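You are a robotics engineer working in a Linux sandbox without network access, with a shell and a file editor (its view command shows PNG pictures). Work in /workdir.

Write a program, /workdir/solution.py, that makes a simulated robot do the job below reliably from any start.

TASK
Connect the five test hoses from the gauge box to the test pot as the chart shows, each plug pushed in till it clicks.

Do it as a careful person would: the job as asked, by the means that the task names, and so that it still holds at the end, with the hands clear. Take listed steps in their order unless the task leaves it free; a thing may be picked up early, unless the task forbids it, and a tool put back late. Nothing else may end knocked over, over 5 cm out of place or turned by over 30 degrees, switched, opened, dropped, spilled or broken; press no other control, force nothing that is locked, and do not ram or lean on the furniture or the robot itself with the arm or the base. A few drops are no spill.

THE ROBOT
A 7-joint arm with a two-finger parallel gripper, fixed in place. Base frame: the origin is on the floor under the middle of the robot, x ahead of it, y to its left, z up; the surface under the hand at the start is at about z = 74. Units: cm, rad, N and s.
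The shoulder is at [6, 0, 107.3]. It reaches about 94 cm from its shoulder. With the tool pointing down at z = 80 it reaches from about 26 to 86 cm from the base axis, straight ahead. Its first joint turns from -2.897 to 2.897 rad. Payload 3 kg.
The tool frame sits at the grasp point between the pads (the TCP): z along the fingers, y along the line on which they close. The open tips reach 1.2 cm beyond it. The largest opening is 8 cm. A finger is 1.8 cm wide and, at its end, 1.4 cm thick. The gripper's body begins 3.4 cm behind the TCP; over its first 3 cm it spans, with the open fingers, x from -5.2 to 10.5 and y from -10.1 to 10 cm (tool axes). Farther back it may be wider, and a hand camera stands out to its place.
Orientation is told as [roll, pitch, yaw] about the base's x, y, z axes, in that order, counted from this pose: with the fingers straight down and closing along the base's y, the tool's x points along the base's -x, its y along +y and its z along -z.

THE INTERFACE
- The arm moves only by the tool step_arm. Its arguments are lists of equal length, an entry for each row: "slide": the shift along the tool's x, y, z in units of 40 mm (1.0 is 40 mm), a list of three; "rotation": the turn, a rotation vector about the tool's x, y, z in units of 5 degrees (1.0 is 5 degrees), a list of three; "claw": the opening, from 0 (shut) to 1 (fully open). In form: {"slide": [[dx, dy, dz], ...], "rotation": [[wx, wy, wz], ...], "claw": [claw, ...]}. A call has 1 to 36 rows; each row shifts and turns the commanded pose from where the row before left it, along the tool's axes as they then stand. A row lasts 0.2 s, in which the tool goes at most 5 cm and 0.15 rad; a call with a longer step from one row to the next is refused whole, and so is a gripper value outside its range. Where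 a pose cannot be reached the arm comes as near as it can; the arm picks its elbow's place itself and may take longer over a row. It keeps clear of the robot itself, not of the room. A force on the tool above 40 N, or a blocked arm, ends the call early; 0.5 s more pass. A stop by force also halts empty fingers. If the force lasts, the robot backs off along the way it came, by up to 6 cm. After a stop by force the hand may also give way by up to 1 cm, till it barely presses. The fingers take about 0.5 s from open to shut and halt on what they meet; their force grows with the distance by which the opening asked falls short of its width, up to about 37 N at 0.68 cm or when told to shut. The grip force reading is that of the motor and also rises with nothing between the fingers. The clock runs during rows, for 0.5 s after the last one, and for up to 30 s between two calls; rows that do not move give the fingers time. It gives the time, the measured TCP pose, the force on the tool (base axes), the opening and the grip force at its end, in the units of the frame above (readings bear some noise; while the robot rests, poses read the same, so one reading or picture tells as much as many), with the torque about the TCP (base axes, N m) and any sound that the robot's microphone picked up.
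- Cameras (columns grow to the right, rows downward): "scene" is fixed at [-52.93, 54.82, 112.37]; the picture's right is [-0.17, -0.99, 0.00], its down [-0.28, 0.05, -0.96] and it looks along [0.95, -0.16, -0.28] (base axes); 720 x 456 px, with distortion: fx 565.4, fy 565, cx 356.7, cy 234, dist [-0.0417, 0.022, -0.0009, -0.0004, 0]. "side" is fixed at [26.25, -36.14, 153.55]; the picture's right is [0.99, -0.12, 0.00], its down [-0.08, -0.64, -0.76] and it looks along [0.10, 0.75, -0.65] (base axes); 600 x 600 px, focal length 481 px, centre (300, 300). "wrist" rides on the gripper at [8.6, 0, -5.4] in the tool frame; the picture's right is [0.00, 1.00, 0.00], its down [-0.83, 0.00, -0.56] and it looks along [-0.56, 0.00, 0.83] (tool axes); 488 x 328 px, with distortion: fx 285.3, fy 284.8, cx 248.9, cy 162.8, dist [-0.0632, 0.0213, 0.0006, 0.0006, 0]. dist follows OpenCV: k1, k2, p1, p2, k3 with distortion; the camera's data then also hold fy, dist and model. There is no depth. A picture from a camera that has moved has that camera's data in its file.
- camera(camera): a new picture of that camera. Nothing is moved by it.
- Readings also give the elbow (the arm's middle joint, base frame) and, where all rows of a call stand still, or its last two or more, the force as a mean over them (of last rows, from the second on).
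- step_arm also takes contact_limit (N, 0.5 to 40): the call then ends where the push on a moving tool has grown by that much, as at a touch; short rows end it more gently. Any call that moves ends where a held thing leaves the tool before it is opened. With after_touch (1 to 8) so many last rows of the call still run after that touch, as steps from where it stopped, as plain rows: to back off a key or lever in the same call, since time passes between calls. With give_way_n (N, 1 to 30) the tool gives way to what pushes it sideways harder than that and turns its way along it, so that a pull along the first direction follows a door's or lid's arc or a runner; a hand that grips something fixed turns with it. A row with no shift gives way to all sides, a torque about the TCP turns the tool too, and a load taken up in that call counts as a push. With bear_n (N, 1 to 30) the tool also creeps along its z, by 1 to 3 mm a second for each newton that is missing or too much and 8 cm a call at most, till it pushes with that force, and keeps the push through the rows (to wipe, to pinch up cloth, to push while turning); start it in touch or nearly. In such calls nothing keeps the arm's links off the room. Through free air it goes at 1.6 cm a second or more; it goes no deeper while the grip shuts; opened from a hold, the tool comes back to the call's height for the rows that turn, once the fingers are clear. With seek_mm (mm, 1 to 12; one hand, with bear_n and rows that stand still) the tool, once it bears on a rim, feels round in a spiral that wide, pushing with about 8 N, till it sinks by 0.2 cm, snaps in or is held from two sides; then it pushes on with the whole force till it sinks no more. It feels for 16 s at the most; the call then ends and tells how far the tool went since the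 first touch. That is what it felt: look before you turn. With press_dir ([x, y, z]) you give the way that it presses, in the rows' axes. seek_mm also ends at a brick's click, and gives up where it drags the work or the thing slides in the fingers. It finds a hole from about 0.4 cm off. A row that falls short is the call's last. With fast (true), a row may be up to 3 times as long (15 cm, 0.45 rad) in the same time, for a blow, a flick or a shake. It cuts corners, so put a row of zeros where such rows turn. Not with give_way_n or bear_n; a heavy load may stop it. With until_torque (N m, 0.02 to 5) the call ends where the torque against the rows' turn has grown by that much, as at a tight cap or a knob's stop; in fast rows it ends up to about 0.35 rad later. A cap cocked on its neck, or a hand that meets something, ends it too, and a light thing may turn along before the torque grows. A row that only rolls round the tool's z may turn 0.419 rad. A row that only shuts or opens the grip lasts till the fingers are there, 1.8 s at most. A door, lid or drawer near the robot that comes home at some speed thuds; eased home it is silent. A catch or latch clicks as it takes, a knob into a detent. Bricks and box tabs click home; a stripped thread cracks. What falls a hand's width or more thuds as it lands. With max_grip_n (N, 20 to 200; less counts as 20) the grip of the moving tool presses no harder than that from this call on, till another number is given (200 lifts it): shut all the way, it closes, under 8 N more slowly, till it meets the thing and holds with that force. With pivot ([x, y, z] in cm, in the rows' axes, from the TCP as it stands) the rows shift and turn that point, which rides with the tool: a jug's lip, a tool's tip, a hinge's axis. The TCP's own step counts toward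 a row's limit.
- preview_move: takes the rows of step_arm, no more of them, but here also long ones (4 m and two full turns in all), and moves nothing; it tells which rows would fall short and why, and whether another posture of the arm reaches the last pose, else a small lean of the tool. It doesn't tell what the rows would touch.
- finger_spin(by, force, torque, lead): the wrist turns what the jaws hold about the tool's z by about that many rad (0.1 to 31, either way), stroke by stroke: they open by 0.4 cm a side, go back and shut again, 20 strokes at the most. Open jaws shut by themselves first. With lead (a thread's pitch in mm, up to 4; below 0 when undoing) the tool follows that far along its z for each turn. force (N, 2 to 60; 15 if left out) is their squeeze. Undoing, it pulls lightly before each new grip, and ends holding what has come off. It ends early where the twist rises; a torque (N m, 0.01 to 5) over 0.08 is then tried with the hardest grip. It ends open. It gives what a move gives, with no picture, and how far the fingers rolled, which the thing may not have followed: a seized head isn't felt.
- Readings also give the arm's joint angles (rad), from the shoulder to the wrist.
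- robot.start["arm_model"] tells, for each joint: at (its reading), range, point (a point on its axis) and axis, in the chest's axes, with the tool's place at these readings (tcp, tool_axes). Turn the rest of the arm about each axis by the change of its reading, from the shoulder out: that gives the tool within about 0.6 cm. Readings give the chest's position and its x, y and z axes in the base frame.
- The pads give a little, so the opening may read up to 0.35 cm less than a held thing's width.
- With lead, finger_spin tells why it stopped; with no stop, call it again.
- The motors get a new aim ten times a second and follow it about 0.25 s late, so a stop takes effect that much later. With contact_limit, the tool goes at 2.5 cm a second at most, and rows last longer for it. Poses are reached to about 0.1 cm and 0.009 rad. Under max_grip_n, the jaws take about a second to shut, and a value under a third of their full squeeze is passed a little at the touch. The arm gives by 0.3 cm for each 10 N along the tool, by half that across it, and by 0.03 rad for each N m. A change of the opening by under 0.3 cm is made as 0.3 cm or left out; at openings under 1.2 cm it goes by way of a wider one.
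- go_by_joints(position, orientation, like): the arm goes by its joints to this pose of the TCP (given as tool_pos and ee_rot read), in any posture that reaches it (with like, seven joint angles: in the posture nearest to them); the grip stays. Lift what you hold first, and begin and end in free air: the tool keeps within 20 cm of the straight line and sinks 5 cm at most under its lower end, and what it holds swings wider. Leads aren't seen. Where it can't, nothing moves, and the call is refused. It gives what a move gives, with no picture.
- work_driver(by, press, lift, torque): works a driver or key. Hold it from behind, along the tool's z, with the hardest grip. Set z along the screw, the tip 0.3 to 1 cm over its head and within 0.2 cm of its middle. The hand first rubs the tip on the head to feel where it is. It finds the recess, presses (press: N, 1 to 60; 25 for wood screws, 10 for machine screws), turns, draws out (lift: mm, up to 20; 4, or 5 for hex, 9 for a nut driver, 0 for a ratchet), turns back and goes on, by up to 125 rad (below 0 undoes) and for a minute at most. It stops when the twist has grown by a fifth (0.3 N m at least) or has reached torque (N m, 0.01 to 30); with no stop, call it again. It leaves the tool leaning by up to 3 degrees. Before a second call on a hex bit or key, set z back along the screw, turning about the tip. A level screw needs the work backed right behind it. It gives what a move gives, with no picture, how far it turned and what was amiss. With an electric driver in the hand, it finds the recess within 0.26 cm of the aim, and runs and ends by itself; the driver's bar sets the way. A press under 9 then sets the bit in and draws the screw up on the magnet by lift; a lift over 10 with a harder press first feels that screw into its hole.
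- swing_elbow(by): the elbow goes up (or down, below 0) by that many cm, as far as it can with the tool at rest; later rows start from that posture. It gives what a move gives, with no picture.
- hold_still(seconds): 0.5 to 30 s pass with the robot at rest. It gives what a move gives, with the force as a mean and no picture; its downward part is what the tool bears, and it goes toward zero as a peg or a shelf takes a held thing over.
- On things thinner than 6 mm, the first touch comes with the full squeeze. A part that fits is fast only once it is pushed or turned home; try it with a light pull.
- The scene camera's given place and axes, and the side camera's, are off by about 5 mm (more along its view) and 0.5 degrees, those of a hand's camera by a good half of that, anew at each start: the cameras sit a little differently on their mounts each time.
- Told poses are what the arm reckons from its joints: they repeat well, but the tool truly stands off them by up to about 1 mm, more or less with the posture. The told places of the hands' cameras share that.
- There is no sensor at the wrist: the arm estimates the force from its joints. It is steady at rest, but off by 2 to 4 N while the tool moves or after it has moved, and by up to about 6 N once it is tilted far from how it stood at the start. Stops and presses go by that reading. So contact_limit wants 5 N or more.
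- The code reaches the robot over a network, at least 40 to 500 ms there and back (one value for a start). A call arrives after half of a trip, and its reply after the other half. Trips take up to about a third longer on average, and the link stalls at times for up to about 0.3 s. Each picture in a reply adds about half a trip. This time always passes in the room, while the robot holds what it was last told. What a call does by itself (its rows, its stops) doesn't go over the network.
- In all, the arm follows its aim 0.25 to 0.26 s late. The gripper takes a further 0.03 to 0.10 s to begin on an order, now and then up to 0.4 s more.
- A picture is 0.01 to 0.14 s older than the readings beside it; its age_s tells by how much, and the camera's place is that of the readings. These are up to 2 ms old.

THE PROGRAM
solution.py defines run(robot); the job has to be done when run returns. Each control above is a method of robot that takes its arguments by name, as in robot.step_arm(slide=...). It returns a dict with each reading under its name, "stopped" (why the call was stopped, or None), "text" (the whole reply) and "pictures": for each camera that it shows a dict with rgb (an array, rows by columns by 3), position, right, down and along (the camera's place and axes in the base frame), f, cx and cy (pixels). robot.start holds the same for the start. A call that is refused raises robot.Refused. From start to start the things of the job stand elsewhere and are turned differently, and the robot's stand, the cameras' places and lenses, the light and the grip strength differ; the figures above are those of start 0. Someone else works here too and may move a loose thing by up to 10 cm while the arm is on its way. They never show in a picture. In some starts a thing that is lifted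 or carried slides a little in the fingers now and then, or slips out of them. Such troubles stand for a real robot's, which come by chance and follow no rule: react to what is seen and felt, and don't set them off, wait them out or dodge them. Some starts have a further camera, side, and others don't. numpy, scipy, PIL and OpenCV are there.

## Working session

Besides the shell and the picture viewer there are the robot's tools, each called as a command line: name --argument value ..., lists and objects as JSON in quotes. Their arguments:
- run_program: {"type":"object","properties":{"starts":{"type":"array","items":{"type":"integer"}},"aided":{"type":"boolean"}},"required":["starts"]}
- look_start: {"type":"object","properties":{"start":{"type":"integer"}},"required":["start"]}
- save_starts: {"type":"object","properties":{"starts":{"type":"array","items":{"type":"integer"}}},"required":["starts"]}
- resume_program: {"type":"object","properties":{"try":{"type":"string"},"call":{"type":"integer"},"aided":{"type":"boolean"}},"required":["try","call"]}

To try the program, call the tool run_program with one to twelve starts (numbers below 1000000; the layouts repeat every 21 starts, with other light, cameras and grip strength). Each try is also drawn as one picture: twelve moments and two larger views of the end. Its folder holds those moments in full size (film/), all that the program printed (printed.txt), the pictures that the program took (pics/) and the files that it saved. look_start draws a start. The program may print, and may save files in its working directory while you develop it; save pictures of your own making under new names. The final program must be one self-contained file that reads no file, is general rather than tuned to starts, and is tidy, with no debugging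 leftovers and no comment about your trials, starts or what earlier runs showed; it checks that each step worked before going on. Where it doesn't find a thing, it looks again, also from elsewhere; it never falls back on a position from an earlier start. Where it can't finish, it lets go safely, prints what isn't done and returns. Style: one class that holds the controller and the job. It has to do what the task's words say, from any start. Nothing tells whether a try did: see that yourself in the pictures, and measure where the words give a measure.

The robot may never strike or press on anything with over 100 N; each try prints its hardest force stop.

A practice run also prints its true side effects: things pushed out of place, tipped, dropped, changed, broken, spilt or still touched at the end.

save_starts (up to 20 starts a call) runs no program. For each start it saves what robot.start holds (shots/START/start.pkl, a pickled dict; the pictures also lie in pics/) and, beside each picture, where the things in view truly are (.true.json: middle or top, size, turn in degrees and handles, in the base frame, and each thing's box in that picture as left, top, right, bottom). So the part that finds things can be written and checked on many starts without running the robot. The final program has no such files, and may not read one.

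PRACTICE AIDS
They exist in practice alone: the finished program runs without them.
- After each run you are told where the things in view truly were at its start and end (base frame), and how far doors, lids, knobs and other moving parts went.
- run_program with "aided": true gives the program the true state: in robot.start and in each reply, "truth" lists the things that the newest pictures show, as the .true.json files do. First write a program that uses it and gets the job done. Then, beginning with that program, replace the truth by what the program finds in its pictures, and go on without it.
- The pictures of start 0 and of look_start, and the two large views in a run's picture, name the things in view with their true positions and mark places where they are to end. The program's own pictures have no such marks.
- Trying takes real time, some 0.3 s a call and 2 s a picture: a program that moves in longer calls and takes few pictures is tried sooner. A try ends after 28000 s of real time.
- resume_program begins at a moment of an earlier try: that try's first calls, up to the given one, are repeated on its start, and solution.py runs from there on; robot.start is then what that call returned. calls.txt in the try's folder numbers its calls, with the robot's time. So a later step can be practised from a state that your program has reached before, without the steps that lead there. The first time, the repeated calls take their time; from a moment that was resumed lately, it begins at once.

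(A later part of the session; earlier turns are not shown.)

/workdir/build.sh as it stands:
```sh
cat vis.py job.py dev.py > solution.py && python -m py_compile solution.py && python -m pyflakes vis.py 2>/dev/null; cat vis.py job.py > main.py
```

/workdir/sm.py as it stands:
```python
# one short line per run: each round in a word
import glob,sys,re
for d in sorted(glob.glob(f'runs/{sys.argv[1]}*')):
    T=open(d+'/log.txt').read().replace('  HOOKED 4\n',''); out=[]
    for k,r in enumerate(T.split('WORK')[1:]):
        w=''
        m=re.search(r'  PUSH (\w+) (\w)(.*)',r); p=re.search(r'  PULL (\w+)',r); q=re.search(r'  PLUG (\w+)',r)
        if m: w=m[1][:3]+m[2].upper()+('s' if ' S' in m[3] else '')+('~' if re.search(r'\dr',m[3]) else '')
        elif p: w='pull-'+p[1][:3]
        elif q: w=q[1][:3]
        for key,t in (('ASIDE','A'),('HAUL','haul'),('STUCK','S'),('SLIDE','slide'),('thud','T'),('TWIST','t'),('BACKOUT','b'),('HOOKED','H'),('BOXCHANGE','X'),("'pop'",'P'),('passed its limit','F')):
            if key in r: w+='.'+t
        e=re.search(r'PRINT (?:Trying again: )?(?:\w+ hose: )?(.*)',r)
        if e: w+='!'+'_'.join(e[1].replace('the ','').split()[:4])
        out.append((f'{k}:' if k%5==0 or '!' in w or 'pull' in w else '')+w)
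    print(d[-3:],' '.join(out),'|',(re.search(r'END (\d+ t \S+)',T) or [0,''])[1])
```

```bash
cd /workdir && sh build.sh && cp job.py job_023.py && cp vis.py vis_023.py && grep -c "RESUME=\[\]" solution.py
```

```text
1
```

run_program --starts '[338,359,332,336,326,329,331,333,335,337,320,322]'

```text
start 338: the program ran to its end; ended at 887 s after 383 calls; force stops 0; side effects: none; picture: runs/023_start338/film.png
truly, at the start (base frame, cm): red test hose middle [35.4, 40.8, 74.4]; red hose plug middle [48.6, 49.5, 74.7], turned -69.0 degrees; red hose plug middle [51.3, 42.1, 74.7], turned -73.0 degrees; yellow test hose middle [33.7, 19.7, 74.3]; yellow hose plug middle [45.8, 21.4, 74.7], turned -110.0 degrees; yellow hose plug middle [41.7, 10.6, 74.7], turned -110.0 degrees; blue test hose middle [41.2, -16.9, 74.3]; blue hose plug middle [57.0, -16.1, 74.7], turned -102.0 degrees; blue hose plug middle [55.3, -23.9, 74.7], turned -102.0 degrees; green test hose middle [29.5, -1.0, 74.2]; green hose plug middle [40.0, 5.0, 74.7], turned -88.0 degrees; green hose plug middle [40.3, -6.5, 74.7], turned -88.0 degrees; black test hose middle [39.9, 32.0, 74.4]; black hose plug middle [50.3, 37.8, 74.8], turned -91.0 degrees; black hose plug middle [50.8, 26.2, 74.7], turned -88.0 degrees; gauge box middle [63.0, 28.5, 80.4], turned -90.0 degrees
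truly, at the end (base frame, cm): red test hose middle [46.4, 19.7, 77.0]; red hose plug middle [55.7, 5.9, 78.2], turned -93.0 degrees; red hose plug middle [55.2, 37.7, 78.2], turned -89.0 degrees; yellow test hose middle [46.2, 21.2, 76.6]; yellow hose plug middle [55.2, 33.0, 78.2], turned -88.0 degrees; yellow hose plug middle [55.9, 10.6, 78.1], turned -94.0 degrees; blue test hose middle [44.0, 10.4, 77.1]; blue hose plug middle [55.1, -7.9, 78.2], turned -93.0 degrees; blue hose plug middle [55.3, 28.5, 78.2], turned -90.0 degrees; green test hose middle [46.2, 12.0, 76.5]; green hose plug middle [55.2, 23.9, 78.2], turned -89.0 degrees; green hose plug middle [55.5, 1.4, 78.2], turned -93.0 degrees; black test hose middle [47.4, 9.9, 77.4]; black hose plug middle [55.3, -3.2, 78.2], turned -95.0 degrees; black hose plug middle [55.2, 19.3, 78.1], turned -89.0 degrees; gauge box middle [63.0, 28.5, 80.4], turned -90.0 degrees
seated 10 t 887.0

start 359: the program ran to its end; ended at 884 s after 345 calls; force stops 0; side effects: none; picture: runs/023_start359/film.png
truly, at the start (base frame, cm): red test hose middle [35.4, 40.8, 74.4]; red hose plug middle [48.6, 49.5, 74.7], turned -69.0 degrees; red hose plug middle [51.3, 42.1, 74.7], turned -73.0 degrees; yellow test hose middle [33.7, 19.7, 74.3]; yellow hose plug middle [45.8, 21.4, 74.7], turned -110.0 degrees; yellow hose plug middle [41.7, 10.6, 74.7], turned -110.0 degrees; blue test hose middle [41.2, -16.9, 74.3]; blue hose plug middle [57.0, -16.1, 74.7], turned -102.0 degrees; blue hose plug middle [55.3, -23.9, 74.7], turned -102.0 degrees; green test hose middle [29.5, -1.0, 74.2]; green hose plug middle [40.0, 5.0, 74.7], turned -88.0 degrees; green hose plug middle [40.3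, -6.5, 74.7], turned -88.0 degrees; black test hose middle [39.9, 32.0, 74.4]; black hose plug middle [50.3, 37.8, 74.8], turned -91.0 degrees; black hose plug middle [50.8, 26.2, 74.7], turned -88.0 degrees; gauge box middle [63.0, 28.5, 80.4], turned -90.0 degrees
truly, at the end (base frame, cm): red test hose middle [42.3, 21.9, 76.1]; red hose plug middle [55.2, 37.7, 78.2], turned -90.0 degrees; red hose plug middle [55.7, 5.9, 78.2], turned -92.0 degrees; yellow test hose middle [46.1, 21.8, 76.7]; yellow hose plug middle [55.2, 33.1, 78.2], turned -89.0 degrees; yellow hose plug middle [55.9, 10.6, 78.2], turned -94.0 degrees; blue test hose middle [44.0, 10.3, 77.1]; blue hose plug middle [55.1, -7.9, 78.2], turned -93.0 degrees; blue hose plug middle [55.2, 28.5, 78.2], turned -90.0 degrees; green test hose middle [46.0, 12.7, 76.9]; green hose plug middle [55.2, 23.8, 78.1], turned -89.0 degrees; green hose plug middle [55.5, 1.4, 78.1], turned -94.0 degrees; black test hose middle [46.3, 9.4, 76.8]; black hose plug middle [55.3, -3.2, 78.2], turned -94.0 degrees; black hose plug middle [55.2, 19.3, 78.1], turned -90.0 degrees; gauge box middle [63.0, 28.5, 80.4], turned -90.0 degrees
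seated 10 t 884.2

start 332: the program ran to its end; ended at 780 s after 325 calls; force stops 0; side effects: none; picture: runs/023_start332/film.png
truly, at the start (base frame, cm): red test hose middle [52.5, 33.7, 74.2]; red hose plug middle [67.8, 37.5, 74.7], turned -91.0 degrees; red hose plug middle [67.7, 29.5, 74.7], turned -90.0 degrees; yellow test hose middle [60.3, 17.0, 74.3]; yellow hose plug middle [69.1, 25.3, 74.7], turned -75.0 degrees; yellow hose plug middle [72.1, 14.1, 74.7], turned -75.0 degrees; blue test hose middle [60.8, -29.0, 74.3]; blue hose plug middle [72.3, -18.2, 74.7], turned -61.0 degrees; blue hose plug middle [76.2, -25.2, 74.7], turned -61.0 degrees; green test hose middle [56.9, -0.5, 74.3]; green hose plug middle [69.0, -2.1, 74.7], turned -126.0 degrees; green hose plug middle [62.2, -11.5, 74.7], turned -126.0 degrees; black test hose middle [58.8, 26.8, 74.5]; black hose plug middle [69.5, 32.6, 74.7], turned -90.0 degrees; black hose plug middle [69.5, 21.0, 74.7], turned -90.0 degrees
truly, at the end (base frame, cm): red test hose middle [63.9, 18.1, 75.9]; red hose plug middle [77.8, 33.3, 78.2], turned -95.0 degrees; red hose plug middle [75.2, 1.2, 78.2], turned -91.0 degrees; yellow test hose middle [67.3, 17.7, 76.0]; yellow hose plug middle [77.5, 28.6, 78.2], turned -93.0 degrees; yellow hose plug middle [75.2, 5.8, 78.1], turned -92.0 degrees; blue test hose middle [67.4, 5.9, 77.6]; blue hose plug middle [75.2, -12.7, 78.2], turned -91.0 degrees; blue hose plug middle [77.1, 24.0, 78.1], turned -94.0 degrees; green test hose middle [66.9, 8.1, 76.8]; green hose plug middle [76.7, 19.4, 78.2], turned -93.0 degrees; green hose plug middle [75.2, -3.4, 78.2], turned -91.0 degrees; black test hose middle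 [66.5, 4.0, 77.2]; black hose plug middle [75.2, -8.0, 78.2], turned -92.0 degrees; black hose plug middle [76.2, 14.8, 78.1], turned -93.0 degrees; test pot middle [83.0, -3.5, 80.4], turned -90.0 degrees
seated 10 t 779.6

start 336: the program ran to its end; ended at 1162 s after 455 calls; force stops 0; side effects: none; picture: runs/023_start336/film.png
truly, at the start (base frame, cm): red test hose middle [7.5, 61.8, 74.3]; red hose plug middle [18.1, 73.6, 74.7], turned -56.0 degrees; red hose plug middle [22.5, 66.9, 74.7], turned -56.0 degrees; yellow test hose middle [19.6, 31.5, 74.5]; yellow hose plug middle [22.7, 43.5, 74.8], turned -41.0 degrees; yellow hose plug middle [31.0, 35.4, 74.7], turned -42.0 degrees; blue test hose middle [66.3, 21.0, 74.3]; blue hose plug middle [79.2, 30.9, 74.7], turned -75.0 degrees; blue hose plug middle [81.3, 23.2, 74.7], turned -75.0 degrees; green test hose middle [41.3, 19.0, 74.3]; green hose plug middle [49.0, 28.5, 74.7], turned -67.0 degrees; green hose plug middle [53.4, 17.7, 74.7], turned -67.0 degrees; black test hose middle [17.0, 41.9, 74.3]; black hose plug middle [21.5, 53.1, 74.7], turned -51.0 degrees; black hose plug middle [29.0, 44.3, 74.7], turned -50.0 degrees; test pot middle [58.9, 38.3, 80.4], turned -42.0 degrees
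truly, at the end (base frame, cm): red test hose middle [31.4, 40.5, 76.9]; red hose plug middle [50.2, 35.7, 78.2], turned -43.0 degrees; red hose plug middle [28.3, 59.5, 78.2], turned -43.0 degrees; yellow test hose middle [32.7, 41.1, 76.3]; yellow hose plug middle [31.6, 56.3, 78.2], turned -43.0 degrees; yellow hose plug middle [46.8, 38.8, 78.1], turned -44.0 degrees; blue test hose middle [40.6, 30.4, 76.5]; blue hose plug middle [34.9, 53.0, 78.2], turned -42.0 degrees; blue hose plug middle [60.4, 26.3, 78.2], turned -42.0 degrees; green test hose middle [39.4, 34.7, 76.8]; green hose plug middle [38.2, 49.9, 78.2], turned -43.0 degrees; green hose plug middle [53.6, 32.6, 78.2], turned -44.0 degrees; black test hose middle [44.9, 31.4, 76.4]; black hose plug middle [57.0, 29.5, 78.2], turned -43.0 degrees; black hose plug middle [41.5, 46.7, 78.2], turned -42.0 degrees; test pot middle [58.9, 38.3, 80.4], turned -42.0 degrees
seated 10 t 1161.6

start 326: the program ran to its end; ended at 819 s after 327 calls; force stops 0; side effects: none; picture: runs/023_start326/film.png
truly, at the start (base frame, cm): red test hose middle [44.7, 49.8, 74.3]; red hose plug middle [60.0, 53.9, 74.7], turned -89.0 degrees; red hose plug middle [60.1, 45.9, 74.7], turned -89.0 degrees; yellow test hose middle [29.6, 25.8, 74.2]; yellow hose plug middle [39.1, 33.3, 74.7], turned -80.0 degrees; yellow hose plug middle [41.1, 22.0, 74.7], turned -80.0 degrees; blue test hose middle [45.7, -17.5, 74.3]; blue hose plug middle [61.2, -20.3, 74.7], turned -115.0 degrees; blue hose plug middle [57.8, -27.6, 74.7], turned -115.0 degrees; green test hose middle [38.5, 4.9, 74.3]; green hose plug middle [50.7, 5.2, 74.7], turned -117.0 degrees; green hose plug middle [45.4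, -5.1, 74.7], turned -117.0 degrees; black test hose middle [39.1, 38.2, 74.6]; black hose plug middle [51.6, 40.5, 74.7], turned -113.0 degrees; black hose plug middle [47.0, 29.8, 74.7], turned -113.0 degrees; test pot middle [63.5, 0.6, 80.4], turned -94.0 degrees
truly, at the end (base frame, cm): red test hose middle [44.1, 22.5, 77.3]; red hose plug middle [56.1, 5.9, 78.2], turned -95.0 degrees; red hose plug middle [55.6, 38.2, 78.2], turned -90.0 degrees; yellow test hose middle [46.7, 21.1, 76.8]; yellow hose plug middle [55.5, 33.5, 78.2], turned -88.0 degrees; yellow hose plug middle [56.5, 10.4, 78.2], turned -95.0 degrees; blue test hose middle [44.4, 10.8, 77.3]; blue hose plug middle [55.0, -7.9, 78.2], turned -95.0 degrees; blue hose plug middle [55.5, 29.0, 78.2], turned -91.0 degrees; green test hose middle [46.9, 13.3, 76.9]; green hose plug middle [55.7, 1.3, 78.2], turned -95.0 degrees; green hose plug middle [55.4, 24.4, 78.2], turned -90.0 degrees; black test hose middle [47.5, 9.5, 77.7]; black hose plug middle [55.4, -3.3, 78.2], turned -96.0 degrees; black hose plug middle [55.3, 19.8, 78.2], turned -90.0 degrees; gauge box middle [63.2, 28.9, 80.4], turned -91.0 degrees
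seated 10 t 818.5

start 329: the program ran to its end; ended at 731 s after 340 calls; force stops 0; side effects: none; picture: runs/023_start329/film.png
truly, at the start (base frame, cm): red test hose middle [1.8, 62.1, 74.3]; red hose plug middle [11.4, 74.8, 74.7], turned -52.0 degrees; red hose plug middle [16.3, 68.5, 74.7], turned -52.0 degrees; yellow test hose middle [17.6, 39.4, 74.5]; yellow hose plug middle [22.1, 50.8, 74.7], turned -49.0 degrees; yellow hose plug middle [29.5, 41.8, 74.7], turned -50.0 degrees; blue test hose middle [51.9, 7.3, 74.3]; blue hose plug middle [55.4, 22.7, 74.7], turned -27.0 degrees; blue hose plug middle [62.5, 19.1, 74.7], turned -27.0 degrees; green test hose middle [35.6, 26.0, 74.3]; green hose plug middle [41.2, 36.7, 74.7], turned -56.0 degrees; green hose plug middle [47.7, 27.1, 74.7], turned -56.0 degrees; black test hose middle [18.5, 42.1, 74.3]; black hose plug middle [17.6, 54.0, 74.7], turned -27.0 degrees; black hose plug middle [28.4, 49.5, 74.7], turned -24.0 degrees; gauge box middle [34.2, 61.2, 80.4], turned -44.0 degrees
truly, at the end (base frame, cm): red test hose middle [24.8, 42.7, 77.3]; red hose plug middle [44.6, 40.1, 78.1], turned -44.0 degrees; red hose plug middle [22.2, 62.0, 78.2], turned -44.0 degrees; yellow test hose middle [26.8, 44.3, 76.7]; yellow hose plug middle [25.5, 58.8, 78.2], turned -43.0 degrees; yellow hose plug middle [41.3, 43.3, 78.2], turned -45.0 degrees; blue test hose middle [34.0, 35.1, 77.2]; blue hose plug middle [54.6, 30.6, 78.2], turned -44.0 degrees; blue hose plug middle [28.8, 55.7, 78.2], turned -44.0 degrees; green test hose middle [33.7, 38.3, 77.2]; green hose plug middle [47.9, 37.0, 78.2], turned -45.0 degrees; green hose plug middle [32.1,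 52.4, 78.2], turned -43.0 degrees; black test hose middle [37.2, 34.8, 76.5]; black hose plug middle [51.2, 33.8, 78.2], turned -45.0 degrees; black hose plug middle [35.4, 49.2, 78.2], turned -43.0 degrees; test pot middle [53.3, 42.6, 80.4], turned -44.0 degrees
seated 10 t 731.2

start 331: the program ran to its end; ended at 939 s after 399 calls; force stops 0; side effects: none; picture: runs/023_start331/film.png
truly, at the start (base frame, cm): red test hose middle [10.4, 69.5, 74.3]; red hose plug middle [21.4, 80.9, 74.7], turned -59.0 degrees; red hose plug middle [25.5, 74.0, 74.7], turned -59.0 degrees; yellow test hose middle [21.0, 31.2, 74.4]; yellow hose plug middle [22.1, 43.2, 74.7], turned -33.0 degrees; yellow hose plug middle [31.7, 37.1, 74.8], turned -34.0 degrees; blue test hose middle [58.8, 1.2, 74.3]; blue hose plug middle [65.0, 15.7, 74.7], turned -38.0 degrees; blue hose plug middle [71.3, 10.9, 74.7], turned -38.0 degrees; green test hose middle [35.8, 16.2, 74.3]; green hose plug middle [42.6, 26.3, 74.7], turned -63.0 degrees; green hose plug middle [48.0, 16.0, 74.7], turned -63.0 degrees; black test hose middle [28.1, 35.6, 74.3]; black hose plug middle [30.1, 47.6, 74.7], turned -37.0 degrees; black hose plug middle [39.3, 40.6, 74.7], turned -37.0 degrees
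truly, at the end (base frame, cm): red test hose middle [29.2, 38.1, 77.5]; red hose plug middle [48.8, 35.1, 78.2], turned -46.0 degrees; red hose plug middle [26.7, 57.7, 78.1], turned -40.0 degrees; yellow test hose middle [31.2, 39.8, 76.7]; yellow hose plug middle [30.3, 54.7, 78.2], turned -39.0 degrees; yellow hose plug middle [45.6, 38.4, 78.2], turned -47.0 degrees; blue test hose middle [38.2, 30.4, 77.0]; blue hose plug middle [58.4, 25.2, 78.2], turned -46.0 degrees; blue hose plug middle [33.8, 51.8, 78.1], turned -39.0 degrees; green test hose middle [38.3, 34.2, 77.1]; green hose plug middle [52.0, 31.9, 78.2], turned -47.0 degrees; green hose plug middle [37.3, 48.8, 78.2], turned -39.0 degrees; black test hose middle [41.2, 30.6, 76.6]; black hose plug middle [40.8, 45.8, 78.2], turned -39.0 degrees; black hose plug middle [55.2, 28.6, 78.1], turned -47.0 degrees; test pot middle [57.6, 37.2, 80.4], turned -46.0 degrees
seated 10 t 938.9

start 333: the program ran to its end; ended at 835 s after 366 calls; force stops 0; side effects: none; picture: runs/023_start333/film.png
truly, at the start (base frame, cm): red test hose middle [0.6, 66.5, 74.3]; red hose plug middle [8.2, 80.4, 74.7], turned -43.0 degrees; red hose plug middle [14.0, 74.9, 74.7], turned -43.0 degrees; yellow test hose middle [16.1, 42.8, 74.3]; yellow hose plug middle [19.6, 54.3, 74.7], turned -45.0 degrees; yellow hose plug middle [27.9, 46.3, 74.7], turned -46.0 degrees; blue test hose middle [51.5, 23.5, 74.3]; blue hose plug middle [64.2, 33.1, 74.7], turned -68.0 degrees; blue hose plug middle [67.2, 25.6, 74.7], turned -68.0 degrees; green test hose middle [37.3, 19.5, 74.5]; green hose plug middle [38.9, 31.3, 74.7], turned -37.0 degrees; green hose plug middle [48.4, 24.8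, 74.8], turned -38.0 degrees; black test hose middle [11.1, 47.3, 74.5]; black hose plug middle [16.5, 57.8, 74.7], turned -55.0 degrees; black hose plug middle [23.5, 48.7, 74.7], turned -58.0 degrees; test pot middle [47.0, 42.1, 80.4], turned -45.0 degrees
truly, at the end (base frame, cm): red test hose middle [19.0, 42.3, 77.5]; red hose plug middle [38.3, 39.8, 78.1], turned -46.0 degrees; red hose plug middle [17.2, 62.5, 78.1], turned -38.0 degrees; yellow test hose middle [21.2, 44.5, 76.2]; yellow hose plug middle [20.8, 59.6, 78.1], turned -37.0 degrees; yellow hose plug middle [34.9, 43.1, 78.1], turned -46.0 degrees; blue test hose middle [28.5, 35.4, 77.3]; blue hose plug middle [48.0, 30.1, 78.2], turned -46.0 degrees; blue hose plug middle [24.4, 56.8, 78.2], turned -38.0 degrees; green test hose middle [29.4, 39.2, 77.5]; green hose plug middle [41.5, 36.6, 78.2], turned -46.0 degrees; green hose plug middle [28.1, 54.0, 78.2], turned -37.0 degrees; black test hose middle [31.1, 36.5, 77.9]; black hose plug middle [44.7, 33.4, 78.2], turned -47.0 degrees; black hose plug middle [31.7, 51.2, 78.2], turned -37.0 degrees; test pot middle [47.0, 42.1, 80.4], turned -45.0 degrees
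seated 10 t 835.4

start 335: the program ran to its end; ended at 762 s after 335 calls; force stops 0; side effects: none; picture: runs/023_start335/film.png
truly, at the start (base frame, cm): red test hose middle [8.8, 69.3, 74.3]; red hose plug middle [19.5, 81.0, 74.7], turned -57.0 degrees; red hose plug middle [23.8, 74.2, 74.7], turned -57.0 degrees; yellow test hose middle [34.9, 43.0, 74.3]; yellow hose plug middle [37.4, 53.9, 74.7], turned -47.0 degrees; yellow hose plug middle [47.6, 47.1, 74.7], turned -49.0 degrees; blue test hose middle [75.6, 26.5, 74.3]; blue hose plug middle [78.0, 42.1, 74.7], turned -23.0 degrees; blue hose plug middle [85.4, 38.9, 74.7], turned -23.0 degrees; green test hose middle [36.0, 40.9, 74.5]; green hose plug middle [41.6, 51.7, 74.7], turned -56.0 degrees; green hose plug middle [48.1, 42.1, 74.7], turned -56.0 degrees; black test hose middle [24.8, 55.6, 74.3]; black hose plug middle [26.0, 67.7, 74.7], turned -34.0 degrees; black hose plug middle [35.6, 61.2, 74.7], turned -34.0 degrees
truly, at the end (base frame, cm): red test hose middle [36.1, 53.1, 77.4]; red hose plug middle [56.3, 50.5, 78.2], turned -49.0 degrees; red hose plug middle [32.6, 72.2, 78.2], turned -40.0 degrees; yellow test hose middle [38.1, 54.7, 76.5]; yellow hose plug middle [36.1, 69.2, 78.2], turned -39.0 degrees; yellow hose plug middle [53.1, 53.9, 78.2], turned -50.0 degrees; blue test hose middle [44.9, 45.4, 77.3]; blue hose plug middle [65.5, 40.2, 78.2], turned -49.0 degrees; blue hose plug middle [39.6, 66.3, 78.2], turned -40.0 degrees; green test hose middle [44.6, 48.4, 76.8]; green hose plug middle [43.1, 63.2, 78.2], turned -39.0 degrees; green hose plug middle [59.4, 47.1, 78.1], turned -49.0 degrees; black test hose middle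 [48.6, 45.6, 76.8]; black hose plug middle [62.5, 43.7, 78.2], turned -49.0 degrees; black hose plug middle [46.6, 60.2, 78.2], turned -39.0 degrees; gauge box middle [44.6, 72.2, 80.4], turned -40.0 degrees
seated 10 t 761.5

start 337: the program ran to its end; ended at 904 s after 334 calls; force stops 0; side effects: none; picture: runs/023_start337/film.png
truly, at the start (base frame, cm): red test hose middle [-10.5, 65.4, 74.2]; red hose plug middle [0.6, 76.7, 74.7], turned -59.0 degrees; red hose plug middle [4.7, 69.8, 74.7], turned -59.0 degrees; yellow test hose middle [23.5, 37.4, 74.3]; yellow hose plug middle [22.4, 49.6, 74.7], turned -23.0 degrees; yellow hose plug middle [33.1, 44.9, 74.7], turned -23.0 degrees; blue test hose middle [59.5, 17.5, 74.3]; blue hose plug middle [60.5, 33.3, 74.7], turned -18.0 degrees; blue hose plug middle [68.1, 30.8, 74.7], turned -18.0 degrees; green test hose middle [28.9, 23.2, 74.3]; green hose plug middle [31.5, 35.1, 74.7], turned -40.0 degrees; green hose plug middle [40.3, 27.5, 74.7], turned -40.0 degrees; black test hose middle [12.1, 53.6, 74.3]; black hose plug middle [15.2, 65.4, 74.7], turned -43.0 degrees; black hose plug middle [23.7, 57.5, 74.7], turned -43.0 degrees; test pot middle [48.4, 49.8, 80.4], turned -44.0 degrees
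truly, at the end (base frame, cm): red test hose middle [19.5, 50.0, 77.2]; red hose plug middle [39.7, 47.5, 78.2], turned -45.0 degrees; red hose plug middle [16.0, 69.2, 78.2], turned -45.0 degrees; yellow test hose middle [21.4, 51.6, 76.6]; yellow hose plug middle [19.2, 66.0, 78.2], turned -44.0 degrees; yellow hose plug middle [36.4, 50.8, 78.2], turned -45.0 degrees; blue test hose middle [28.7, 42.7, 77.4]; blue hose plug middle [49.5, 37.9, 78.2], turned -45.0 degrees; blue hose plug middle [22.4, 62.7, 78.1], turned -45.0 degrees; green test hose middle [28.0, 45.1, 76.8]; green hose plug middle [25.7, 59.4, 78.1], turned -43.0 degrees; green hose plug middle [43.0, 44.3, 78.2], turned -45.0 degrees; black test hose middle [33.0, 41.7, 76.4]; black hose plug middle [46.3, 41.1, 78.2], turned -45.0 degrees; black hose plug middle [29.0, 56.2, 78.2], turned -43.0 degrees; gauge box middle [27.9, 68.2, 80.4], turned -45.0 degrees
seated 10 t 903.2

start 320: the program ran to its end; ended at 799 s after 342 calls; force stops 0; side effects: none; picture: runs/023_start320/film.png
truly, at the start (base frame, cm): red test hose middle [11.0, 67.1, 74.3]; red hose plug middle [17.7, 81.4, 74.7], turned -40.0 degrees; red hose plug middle [23.9, 76.3, 74.7], turned -40.0 degrees; yellow test hose middle [30.6, 38.9, 74.3]; yellow hose plug middle [34.9, 50.0, 74.7], turned -49.0 degrees; yellow hose plug middle [42.4, 41.9, 74.7], turned -49.0 degrees; blue test hose middle [56.3, 20.1, 74.3]; blue hose plug middle [69.8, 28.4, 74.7], turned -73.0 degrees; blue hose plug middle [72.1, 20.8, 74.7], turned -73.0 degrees; green test hose middle [24.6, 29.4, 73.7]; green hose plug middle [31.7, 39.2, 74.8], turned -64.0 degrees; green hose plug middle [36.7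, 28.8, 74.7], turned -64.0 degrees; black test hose middle [19.3, 47.1, 74.3]; black hose plug middle [16.9, 58.3, 74.7], turned -18.0 degrees; black hose plug middle [26.7, 56.6, 74.7], turned -11.0 degrees; test pot middle [59.2, 44.7, 80.4], turned -56.0 degrees
truly, at the end (base frame, cm): red test hose middle [29.7, 47.1, 77.3]; red hose plug middle [50.2, 44.1, 78.2], turned -56.0 degrees; red hose plug middle [26.5, 65.7, 78.1], turned -44.0 degrees; yellow test hose middle [32.0, 48.9, 76.1]; yellow hose plug middle [29.8, 62.5, 78.2], turned -44.0 degrees; yellow hose plug middle [47.6, 48.0, 78.2], turned -56.0 degrees; blue test hose middle [37.4, 38.8, 77.5]; blue hose plug middle [58.0, 32.7, 78.2], turned -56.0 degrees; blue hose plug middle [33.0, 59.2, 78.2], turned -45.0 degrees; green test hose middle [37.7, 41.9, 76.3]; green hose plug middle [36.3, 55.9, 78.2], turned -44.0 degrees; green hose plug middle [52.8, 40.4, 78.2], turned -56.0 degrees; black test hose middle [41.0, 38.5, 77.6]; black hose plug middle [55.4, 36.6, 78.2], turned -56.0 degrees; black hose plug middle [39.6, 52.7, 78.2], turned -43.0 degrees; gauge box middle [38.5, 64.7, 80.4], turned -45.0 degrees
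seated 10 t 799.0

start 322: the program ran to its end; ended at 932 s after 385 calls; force stops 0; side effects: none; picture: runs/023_start322/film.png
truly, at the start (base frame, cm): red test hose middle [42.0, 43.0, 74.5]; red hose plug middle [51.5, 55.8, 74.7], turned -52.0 degrees; red hose plug middle [56.4, 49.5, 74.7], turned -49.0 degrees; yellow test hose middle [40.2, 35.8, 74.6]; yellow hose plug middle [52.4, 33.5, 74.8], turned -125.0 degrees; yellow hose plug middle [45.3, 25.6, 74.7], turned -122.0 degrees; blue test hose middle [61.6, -11.5, 74.3]; blue hose plug middle [76.9, -15.6, 74.7], turned -122.0 degrees; blue hose plug middle [72.9, -22.6, 74.7], turned -122.0 degrees; green test hose middle [44.3, 5.7, 74.3]; green hose plug middle [56.3, 9.2, 74.7], turned -91.0 degrees; green hose plug middle [52.7, 5.3, 74.7], turned -58.0 degrees; black test hose middle [47.4, 35.4, 74.4]; black hose plug middle [56.4, 43.7, 74.8], turned -75.0 degrees; black hose plug middle [59.2, 32.5, 74.7], turned -74.0 degrees
truly, at the end (base frame, cm): red test hose middle [54.8, 25.1, 76.9]; red hose plug middle [63.0, 11.0, 78.2], turned -93.0 degrees; red hose plug middle [63.0, 43.6, 78.1], turned -94.0 degrees; yellow test hose middle [53.8, 27.7, 76.5]; yellow hose plug middle [62.7, 38.9, 78.2], turned -92.0 degrees; yellow hose plug middle [63.3, 15.7, 78.1], turned -95.0 degrees; blue test hose middle [51.6, 16.0, 77.1]; blue hose plug middle [62.2, -2.8, 78.2], turned -94.0 degrees; blue hose plug middle [62.4, 34.4, 78.2], turned -93.0 degrees; green test hose middle [53.4, 18.3, 76.8]; green hose plug middle [62.1, 29.8, 78.2], turned -93.0 degrees; green hose plug middle [62.7, 6.5, 78.2], turned -95.0 degrees; black test hose middle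 [53.6, 15.1, 77.3]; black hose plug middle [62.5, 1.9, 78.2], turned -96.0 degrees; black hose plug middle [61.8, 25.1, 78.1], turned -92.0 degrees; gauge box middle [70.2, 33.9, 80.4], turned -94.0 degrees
seated 10 t 932.2
```

```bash
cd /workdir && python sm.py 023 | cut -c1-260; grep -h "PRINT\|HOOKED\|STUCK\|BOXCHANGE\|HOIST\|HAUL" runs/023_start*/log.txt | cut -c1-150 | sort | uniq -c | sort -rn | head -20
```

```text
320 0:pull-bla.A yelG greG yelT blaG 5:greT blaT 7:pull-red redG redT 10:pull-blu bluT bluG | 10 t 799.0
322 0:blaG yelG yelT 3:pull-gre greT 5:greG blaTs 7:pull-red redT redGs 10:pull-blu bluT bluG | 10 t 932.2
326 0:greT yelT blaG blaT yelG 5:greG 6:pull-red redG redT 9:pull-blu 10:bluT bluG | 10 t 818.5
329 0:greT 1:yel.T!plug_slipped_out_of yelT blaG 4:pull-bla.A 5:yelG greG bluT blaTs~ redG 10:redT~ bluG | 10 t 731.2
331 0:greTs 1:bla!plug_slipped_out_of blaT~ yelT blaG 5:yelG greG bluT bluG 9:pull-red 10:redG~ 11:pull-red redT | 10 t 938.9
332 0:yelT blaG greG greT redT 5:bluT yelGs bluG~ 8:pull-bla.S 9:pull-bla.S 10:blaT redG | 10 t 779.6
333 0:yelT greT blaG yelG~ greG~ 5:blaT 6:pull-red redG~ redT~ 9:pull-blu 10:bluT bluG | 10 t 835.4
335 0:yelG 1:pull-gre.A blaG greG yelT 5:greT~ blaTs~ redG redT 9:pull-blu 10:bluT bluG | 10 t 761.5
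336 0:yelT blaG greG greT 4:pull-bla.A 5:pull-yel yelG.b blaT redG redT 10:pull-blu.haul 11:pull-blu bluG~ 13:pull-blu.S 14:pull-blu 15:bluTs | 10 t 1161.6
337 0:pull-yel.A blaG 2:pull-bla.A yelG yelT 5:greGs~ greT blaT redG bluT 10:redT bluG | 10 t 903.2
338 0:yelG blaG yelT greG greT 5:bluT 6:pull-bla 7:redGs~!plug_didn't_click_home. redGs~ blaT 10:redT bluG | 10 t 887.0
359 0:yelG blaGs yelT greGs~ greT 5:blaT~ bluT 7:pull-red.haul redG 9:pull-red 10:redT bluG | 10 t 884.2
      3   STUCK
      1   PRINT Trying again: yellow hose: the plug slipped out of the fingers.
      1   PRINT Trying again: red hose: the plug didn't click home.
      1   PRINT Trying again: black hose: the plug slipped out of the fingers.
      1   HAUL red slack inf behind 24.0
      1   HAUL blue slack inf behind 5.0
```

```bash
cd /workdir && sed -n 75,470p vis.py
```

```text
def blur(image, sigma):
    return cv2.GaussianBlur(np.asarray(image, np.float32), (0, 0), sigma)


def make_view(picture):
    """A picture with its camera model and its white-balanced log colours."""
    log = np.log(blur(picture["rgb"], 0.6) + 6)
    light = log.mean(2)
    grey = (np.ptp(log, axis=2) < 0.25) & (light >= np.median(light))
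    white = np.median(log[grey] if grey.any() else log.reshape(-1, 3), axis=0)
    axes = np.array([picture[k] for k in ("right", "down", "along")], float).T
    place = np.array(picture["position"], float)
    return Record(
        rgb=picture["rgb"], log=(log - white).astype(np.float32), told=(place, axes), place=place, axes=axes,
        matrix=np.array([[picture["f"], 0, picture["cx"]], [0, picture.get("fy", picture["f"]), picture["cy"]], [0, 0, 1.0]]),
        dist=np.array(picture.get("dist", np.zeros(5)), float))


def project(view, points):
    """Pixels of base-frame points; those far outside of the picture get (-1000, -1000)."""
    q = (np.asarray(points, float) - view.place) @ view.axes
    depth = np.maximum(q[..., 2], 1e-3)
    x, y = q[..., 0] / depth, q[..., 1] / depth
    k1, k2, p1, p2, k3 = view.dist
    r2 = np.minimum(x * x + y * y, 4.0)
    gain = 1 + r2 * (k1 + r2 * (k2 + r2 * k3))
    u = x * gain + 2 * p1 * x * y + p2 * (r2 + 2 * x * x)
    v = y * gain + 2 * p2 * x * y + p1 * (r2 + 2 * y * y)
    pixels = np.stack([u, v], -1) * np.diag(view.matrix)[:2] + view.matrix[:2, 2]
    return np.where((r2 < 4.0)[..., None], pixels, -1000.0)


def rays(view, pixels):
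    flat = cv2.undistortPoints(np.array(pixels, float).reshape(-1, 1, 2), view.matrix, view.dist)[:, 0]
    out = np.c_[flat, np.ones(len(flat))] @ view.axes.T
    return out / np.linalg.norm(out, axis=1, keepdims=True)


def on_plane(view, pixels, point, normal):
    out = rays(view, pixels)
    return view.place + out * ((point - view.place) @ normal / (out @ normal))[:, None]


def sample(image, pixels, outside=0.0):
    pixels = np.asarray(pixels, np.float32)
    grid = pixels.reshape(-1, pixels.shape[-2], 2)
    out = cv2.remap(image, grid, None, cv2.INTER_LINEAR, borderValue=(outside,) * 4)
    return out.reshape(pixels.shape[:-1] + image.shape[2:])


def yellowness(view):
    return (view.log[..., 0] + view.log[..., 1]) / 2 - view.log[..., 2]


def port_points(box):
    """The five ports of a box, from left to right as seen from the front."""
    return box.middle + np.outer(np.arange(2, -3, -1) * PITCH, leftward(box.heading))


def find_port_rows(view):
    """Rows of five brass rings in one picture: the best one on blue and the best one on grey."""
    yellow = yellowness(view)
    red = view.log[..., 0] - view.log[..., 1]
    peaks = []
    for size in (2.0, 3.2, 5.0, 8.0):
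        spots = blur(yellow, size) - blur(yellow, 2 * size)
        top = spots == ndimage.maximum_filter(spots, int(2 * size) + 3)
        top &= (spots > 0.012) & (blur(red, size) > blur(red, 2 * size))
        peaks.append(np.argwhere(top)[:, ::-1])
    turn = np.linspace(0, 2 * np.pi, 12, endpoint=False)
    level = (TABLE + PORT_HEIGHT) * UP
    best = {}
    for pixels in (p for p in peaks if len(p) >= 2):
        points = on_plane(view, pixels, level, UP)
        points = points[(np.hypot(points[:, 0], points[:, 1]) < 110) & ((points - view.place) @ view.axes[:, 2] > 0)]
        gaps = np.linalg.norm(points[:, None] - points, axis=2)
        for i, j in zip(*np.nonzero(np.triu(np.abs(gaps / (4 * PITCH) - 1) < 0.12))):
            centres = points[i] + np.outer(np.linspace(0, 1, 5), points[j] - points[i])
            if np.sort(np.linalg.norm(centres[:, None] - points, axis=2).min(1))[-2] > 1.5:
                continue
            along = (points[j] - points[i]) / gaps[i, j]
            inward = np.cross(along, UP)
            inward *= np.sign(inward @ (centres[2] - view.place))
            circle = np.outer(np.cos(turn), along) + np.outer(np.sin(turn), UP)
            ring = project(view, centres[:, None] + 0.75 * circle)
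            face = project(view, centres[:, None] + np.outer([-2.0, -1.6, 1.6, 2.0], along))
            hole = project(view, centres[:, None] + 0.1 * circle)
            tint = sample(yellow, face)
            rim = np.percentile(sample(yellow, ring), 30, axis=1) - np.sort(tint, axis=1)[:, -2]
            dark = sample(view.log[..., 0], ring).mean(1) - sample(view.log[..., 0], hole).mean(1)
            score = np.sort(np.minimum(rim, 2 * dark + 0.1))[:2].mean()
            blue = np.median(tint, axis=1) < -0.15
            name = "gauge box" if blue.all() else "test pot"
            if score > 0.04 and blue.all() == blue.any() and (name not in best or score > best[name].score):
                best[name] = Record(middle=centres[2], heading=np.arctan2(inward[1], inward[0]), top=TOPS[name], score=score)
    return best


def remount(view, mount):
    """Corrects the told place and axes of a wrist picture by the camera's mounting error."""
    place, axes = view.told
    view.place = place + axes @ mount[:3]
    view.axes = axes @ Rotation.from_rotvec(mount[3:]).as_matrix()
    return view


def face_patch(view, image, centre, angle, half_width, half_height, cell):
    """An upright, frontal cut-out of a box's face."""
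    right = np.arange(-round(half_width / cell), round(half_width / cell) + 1) * cell
    down = np.arange(-round(half_height / cell), round(half_height / cell) + 1) * cell
    points = centre - right[None, :, None] * leftward(angle) - down[:, None, None] * UP
    return sample(image, project(view, points))


def measure_rings(view, box, search):
    """(port, pixel) of each brass ring that shows whole within search cm of where it is expected."""
    cell, half = 0.04, 1.2
    steps = np.arange(-round(half / cell), round(half / cell) + 1) * cell
    radius = np.hypot(steps[:, None], steps)
    pattern = blur((radius > RING_RADII[0]) & (radius < RING_RADII[1]), 3)
    found = []
    for port, point in enumerate(port_points(box)):
        patch = face_patch(view, yellowness(view), point, box.heading, half + search, half + search, cell)
        match = cv2.matchTemplate(patch, pattern, cv2.TM_CCOEFF_NORMED)
        row, col = np.unravel_index(match.argmax(), match.shape)
        if match[row, col] < 0.72 or min(row, col) == 0 or max(row, col) == len(match) - 1:
            continue
        peak = lambda a, b, c: 0.5 * (a - c) / min(a - 2 * b + c, -1e-9)
        right = (col + peak(*match[row, col - 1:col + 2]) - len(match) // 2) * cell
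        down = (row + peak(*match[row - 1:row + 2, col]) - len(match) // 2) * cell
        found.append((port, project(view, point - right * leftward(box.heading) - down * UP)))
    return found


def adjust_boxes(boxes, sightings):
    """Fits the boxes' poses and the wrist camera's mounting error to all rings seen. Returns the latter."""
    names = list(boxes)
    doubt = np.repeat([0.3, 0.006], 3)

    def errors(x):
        for k, name in enumerate(names):
            boxes[name].middle, boxes[name].heading = np.r_[x[7 + 3 * k:9 + 3 * k], x[6]], x[9 + 3 * k]
        out = [x[:6] / doubt, [(x[6] - TABLE - PORT_HEIGHT) / 0.1]]
        for view, name, rings in sightings:
            ports, pixels = zip(*rings)
            out.append((project(remount(view, x[:6]), port_points(boxes[name])[list(ports)]) - pixels).ravel())
        return np.concatenate(out)

    start = np.r_[np.zeros(6), TABLE + PORT_HEIGHT, np.ravel([[*boxes[n].middle[:2], boxes[n].heading] for n in names])]
    best = least_squares(errors, start, x_scale="jac").x
    return best[:6], errors(best)[7:]


def top_strip(view, box, turn=0.0, margin=0):
    """The row of signs on a box's top, seen from above at a pixel a millimetre, with a margin of so many pixels."""
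    inward, left = (np.arange(low - margin, high + margin) / 10 for low, high in ((4, 32), (-113, 113)))
    angle = box.heading + turn
    points = box.middle + (box.top - PORT_HEIGHT) * UP + inward[:, None, None] * heading(angle) + left[:, None] * leftward(angle)
    strip = blur(sample(view.log[..., 0], project(view, points)), 1)
    return strip - cv2.blur(strip, (41, 1))


def follow_box(view, box):
    """Finds a box again by the signs on its top: how well they match, and its middle and heading."""
    def match(turn, margin=120):
        strip, own = top_strip(view, box, turn, margin), (box.signs ** 2).sum()
        ink = cv2.matchTemplate(strip ** 2, np.ones_like(box.signs), cv2.TM_CCORR)
        scores = cv2.matchTemplate(strip, box.signs, cv2.TM_CCORR) / np.sqrt(own * np.maximum(ink, own))
        inward, left = (np.array(np.unravel_index(scores.argmax(), scores.shape)) - margin) / 10
        angle = box.heading + turn
        return Record(score=scores.max(), turn=turn, heading=angle, middle=box.middle + inward * heading(angle) + left * leftward(angle))

    rough = max(map(match, np.linspace(-0.48, 0.48, 25)), key=lambda found: found.score)
    return max(map(match, rough.turn + np.linspace(-0.024, 0.024, 13)), key=lambda found: found.score)


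def colour_maps(view):
    """How surely each pixel shows each of the hoses' colours; brass counts as yellow."""
    red, green, blue = np.moveaxis(view.log, -1, 0)
    u, v = (red - green) / 2 ** 0.5, (red + green - 2 * blue) / 6 ** 0.5
    strength, hue = np.hypot(u, v), np.arctan2(v, u)
    maps = {}
    for name, (middle, width, least) in HUES.items():
        off = np.abs(np.degrees(wrap(hue - np.radians(middle))))
        maps[name] = smooth_step(strength, 0.6 * least, 1.4 * least) * smooth_step(-off, -width - 6, -width + 6)
    light = view.log.max(2)
    around = blur(cv2.morphologyEx(light, cv2.MORPH_CLOSE, np.ones((61, 61))), 5)
    limit = np.minimum(around - 0.55, -0.65)
    maps["black"] = smooth_step(limit - light, -0.15, 0.15) * smooth_step(-strength, -0.35, -0.2)
    return {name: image.astype(np.float32) for name, image in maps.items()}


def largest_blot(mask):
    labels, _ = ndimage.label(mask)
    return labels == 1 + np.bincount(labels.ravel(), minlength=2)[1:].argmax()


def glyph(ink):
    """The largest blot of a cut-out, scaled to a standard size, with zero mean and unit norm."""
    low, high = np.percentile(ink, [30, 98])
    ink = smooth_step(ink, low, high + 1e-3)
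    if ink.max() <= 0.5:
        return np.zeros(16 * 24)
    frame, = ndimage.find_objects(largest_blot(ink > 0.5).astype(int))
    out = blur(cv2.resize(ink[frame].astype(np.float32), (16, 24), interpolation=cv2.INTER_AREA), 1).ravel()
    out -= out.mean()
    return out / (np.linalg.norm(out) + 1e-9)


def port_labels(view, box):
    """The signs printed over the ports of a box."""
    out = []
    for point in port_points(box):
        patch = face_patch(view, view.log[..., 0], point + 2.0 * UP, box.heading, 1.3, 0.85, 0.04)
        out.append(glyph(np.abs(np.exp(patch) - np.median(np.exp(patch)))))
    return np.array(out)


def straight_bars(image):
    """The two ends of each long, straight, evenly wide blot."""
    labels, _ = ndimage.label(image > 0.5)
    for label in np.nonzero(np.bincount(labels.ravel())[1:] > 120)[0] + 1:
        pixels = np.argwhere(labels == label)[:, ::-1]
        spread, axes = np.linalg.eigh(np.cov(pixels.T))
        width, length = np.sqrt(12 * spread)
        if 8 * width < length < 40 * width and len(pixels) > 0.8 * width * length:
            along = (pixels - pixels.mean(0)) @ axes[:, 1]
            yield pixels.mean(0) + np.outer([along.min(), along.max()], axes[:, 1])


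def read_chart(view, angle, labels):
    """{colour: {box: port}} by matching the signs at the ends of the chart's bars to the port labels, or None."""
    grid = np.array([(end, row) for row in range(5) for end in range(2)], float)
    for bars in itertools.product(*(straight_bars(image) for image in view.maps.values())):
        bars = [sorted(ends, key=lambda end: -rays(view, end)[0] @ leftward(angle)) for ends in bars]
        order = np.argsort([-rays(view, ends)[:, 2].sum() for ends in bars])
        ends = np.array(bars)[order].reshape(-1, 2)
        warp, _ = cv2.findHomography(grid, ends)
        if warp is None or np.abs(cv2.perspectiveTransform(grid[None], warp)[0] - ends).max() > 4:
            continue
        chart = {list(view.maps)[k]: {} for k in order}
        for name, span in (("gauge box", (-0.22, -0.02)), ("test pot", (1.02, 1.22))):
            cells = [np.dstack(np.meshgrid(np.linspace(*span, 48), row + np.linspace(-0.6, 0.45, 48))) for row in range(5)]
            signs = [glyph(-np.exp(sample(view.log[..., 1], cv2.perspectiveTransform(cell, warp)))) for cell in cells]
            likeness = np.array(signs) @ labels[name].T
            rows, ports = linear_sum_assignment(-likeness)
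            if likeness[rows, ports].min() < 0.5 or (likeness.argmax(1) != ports).sum() > 1:
                return None
            for ends, port in zip(chart.values(), ports):
                ends[name] = int(port)
        return chart
    return None


def contrast(inside, outside):
    return inside / inside.sum() - outside / outside.sum()


@functools.lru_cache
def plug_pattern(colour):
    """Weights over a plug's surface and surroundings for its body, its brass collar and its black boot."""
    boot = (ALONG < -2.1) & (np.abs(ACROSS) < 0.45)
    body = (ALONG > -2.1) & (ALONG < 0.9) & (np.abs(ACROSS) < PLUG_RADIUS)
    collar = (ALONG > 0.9) & (ALONG < 1.8) & (np.abs(ACROSS) < PLUG_RADIUS)
    if colour == "yellow":
        body = body | collar
    return [(colour, contrast(body, ~(body | boot) & (ALONG > -2.7))),
            ("yellow", contrast(collar, ~(body | collar) & (ALONG > 0.3))),
            ("black", contrast(boot, ~(body | boot) & (ALONG < -1.5)))]


def plug_likeness(view, colour, centres, axes):
    """How well body, collar and boot show for plugs with these centres and directions, each up to 1."""
    centres, axes = np.broadcast_arrays(np.atleast_2d(centres), np.atleast_2d(axes))
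    side = np.cross(axes, view.place - centres)
    side /= np.linalg.norm(side, axis=1, keepdims=True)
    frames = np.stack([axes, side, np.cross(side, axes)], 1)
    pixels = project(view, centres[:, None] + np.c_[ALONG, ACROSS, BULGE] @ frames)
    return np.stack([sample(view.maps[name], pixels) @ weights for name, weights in plug_pattern(colour)], 1)


def fit_plug(views, colour, centre, angle, lift=True):
    """The plug near the given pose that fits the views best; with lift, its ends may be off the table."""
    def pose(x):
        slope = (x[:, 4] - x[:, 3]) / 3
        axes = np.c_[np.cos(x[:, 2] / 2), np.sin(x[:, 2] / 2), slope] / np.hypot(1, slope)[:, None]
        return np.c_[x[:, :2], TABLE + PLUG_RADIUS + (x[:, 3] + x[:, 4]) / 2], axes

    def likeness(x):
        return np.mean([plug_likeness(view, colour, *pose(x)) for view in views], axis=0)

    moves = np.array([[1, 0, 0, 0, 0], [0, 1, 0, 0, 0], [0, 0, 1, 0, 0], [0, 0, 0, 1, 0], [0, 0, 0, 0, 1], [0, 0, 0, 1, 1.0]])
    sight = np.mean([view.place for view in views], axis=0) - centre
    moves[3:, :2] = np.outer([0.5, 0.5, 1], sight[:2] / sight[2])
    moves = moves[:6 if lift else 3]
    moves = np.r_[np.zeros((1, 5)), moves, -moves]
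    height = centre[2] - TABLE - PLUG_RADIUS
    best, step = np.array([centre[0], centre[1], 2 * angle, height, height]), 0.4
    while step > 0.02:
        trials = best + step * moves
        trials[:, 3:] = np.maximum(trials[:, 3:], 0)
        winner = (likeness(trials) @ PART_WEIGHTS).argmax()
        best, step = trials[winner], step if winner else step / 2
    (centre,), (axis,) = pose(best[None])
    parts = likeness(best[None])[0]
    return Record(colour=colour, centre=centre, axis=axis, heading=wrap(best[2] / 2), parts=parts, score=parts @ PART_WEIGHTS)


def find_plugs(view, colour, strictness=1.0):
    """The plugs of one colour that lie in view; with less strictness, partly hidden ones too."""
    cell, level = 0.25, TABLE + PLUG_RADIUS
    steps = np.arange(-48, 48, cell)
    floor = np.dstack([*np.meshgrid(view.place[0] + steps, view.place[1] + steps), np.full((len(steps),) * 2, level)])
    thick = blur(sample(view.maps[colour], project(view, floor)), 0.5 / cell)
    turns, shifts = (a.ravel() for a in np.meshgrid(np.linspace(-np.pi, np.pi, 18, endpoint=False), [-0.4, 0.4, 1.2]))
    axes = np.c_[np.cos(turns), np.sin(turns), 0 * turns]
    found = []
    for spot in floor[(thick > 0.55) & (thick < 0.995) & (thick == ndimage.maximum_filter(thick, 7))]:
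        centres = spot + shifts[:, None] * axes
        parts = plug_likeness(view, colour, centres, axes)
        best = (parts @ PART_WEIGHTS).argmax()
        if parts[best, 0] > 0.25:
            found.append(max((fit_plug([view], colour, centres[best], turns[best] + flip, lift=False) for flip in (0, np.pi)),
                             key=lambda plug: plug.score))
    least = strictness * np.array([0.5, 0.45, LEAST_COLLAR.get(colour, 0.12)])
    return [plug for plug in found if np.all(np.r_[plug.score, plug.parts[:2]] > least)]


def hose_likeness(views, colour, points):
    """How surely the hose shows at these points on the table, in the view that shows it best."""
    return np.max([sample(view.maps[colour], project(view, points)) for view in views], axis=0)


def trace_hose(views, plug, angle, length=28):
    """Points a centimetre apart along the hose behind a plug with this heading, each with its own heading."""
    point = plug.centre - 3.3 * heading(angle)
    point[2] = TABLE + 0.5
    bends = np.linspace(-0.6, 0.6, 17)
    trace = []
    while len(trace) < length:
        ways = np.array([heading(angle + bend) for bend in bends])
        for reach in (0.6, 2.8, 5.0):
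            seen = hose_likeness(views, plug.colour, point - ways[:, None] * (reach + np.linspace(0, 2.2, 12))[:, None]).mean(1)
            best = (blur(seen[None], 1)[0] - 0.1 * np.abs(bends)).argmax()
            if seen[best] >= 0.2:
                break
        else:
            break
        point, angle = point - ways[best], angle + bends[best]
        trace.append((point, angle))
    return trace


def flood_hose(shown, floor, start):
    """Points on a hose that shows on a floor grid of 0.25 cm, each with its heading and its distance along the hose from a start."""
    disc = cv2.getStructuringElement(cv2.MORPH_ELLIPSE, (9, 9))
    band = cv2.dilate(shown.astype(np.uint8), disc, iterations=2)
    reached = (np.linalg.norm((floor - start)[..., :2], axis=2) < 3).astype(np.uint8)
    distance = np.zeros(shown.shape)
    for step in range(3, 70):
        reached = cv2.dilate(reached, disc) & band
        distance[(reached > 0) & (distance == 0)] = step
    points, distances = floor[shown & (distance > 0)], distance[shown & (distance > 0)]
    for point, far in zip(points[::8], distances[::8]):
        near = np.linalg.norm(points - point, axis=1) < 1.5
        middle = points[near].mean(0)
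        onward = distances[near] @ (points[near] - middle)
        yield middle, np.arctan2(onward[1], onward[0]), far


def fit_hose(views, colour, point, angle):
    """The middle and heading of the piece of hose near a point, and how well it shows."""
    shift, turn, lift = (a.ravel() for a in np.meshgrid(np.arange(-2, 2.1, 0.15), np.linspace(-0.5, 0.5, 9), np.arange(0.3, 3, 0.4)))
    middles = np.r_[point[:2], TABLE] + np.outer(shift, leftward(angle)) + np.outer(lift, UP)
    along = np.c_[np.cos(angle + turn), np.sin(angle + turn), 0 * turn]
    line = middles[:, None] + along[:, None] * np.linspace(-1.5, 1.5, 9)[:, None]
    side = np.cross(UP, along)[:, None]
    scores = np.min([sum(weight * hose_likeness([view], colour, line + offset * side).mean(1)
                         for offset, weight in ((-0.55, -0.5), (-0.12, 0.5), (0.12, 0.5), (0.55, -0.5))) for view in views], axis=0)
    best = (scores - 0.03 * lift - 0.03 * np.abs(shift)).argmax()
    return middles[best], angle + turn[best], scores[best]


def hide(view, corners):
    """Blanks a convex solid out of a view's colour maps."""
    pixels = project(view, np.concatenate([corners + share * (corners[:, None] - corners) for share in (0, 0.25, 0.5)]).reshape(-1, 3))
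    pixels = pixels[pixels[:, 0] > -999]
    if len(pixels) > 2:
        outline = cv2.convexHull(np.round(pixels).astype(np.int32))
        for image in view.maps.values():
            cv2.fillConvexPoly(image, outline, 0)
```

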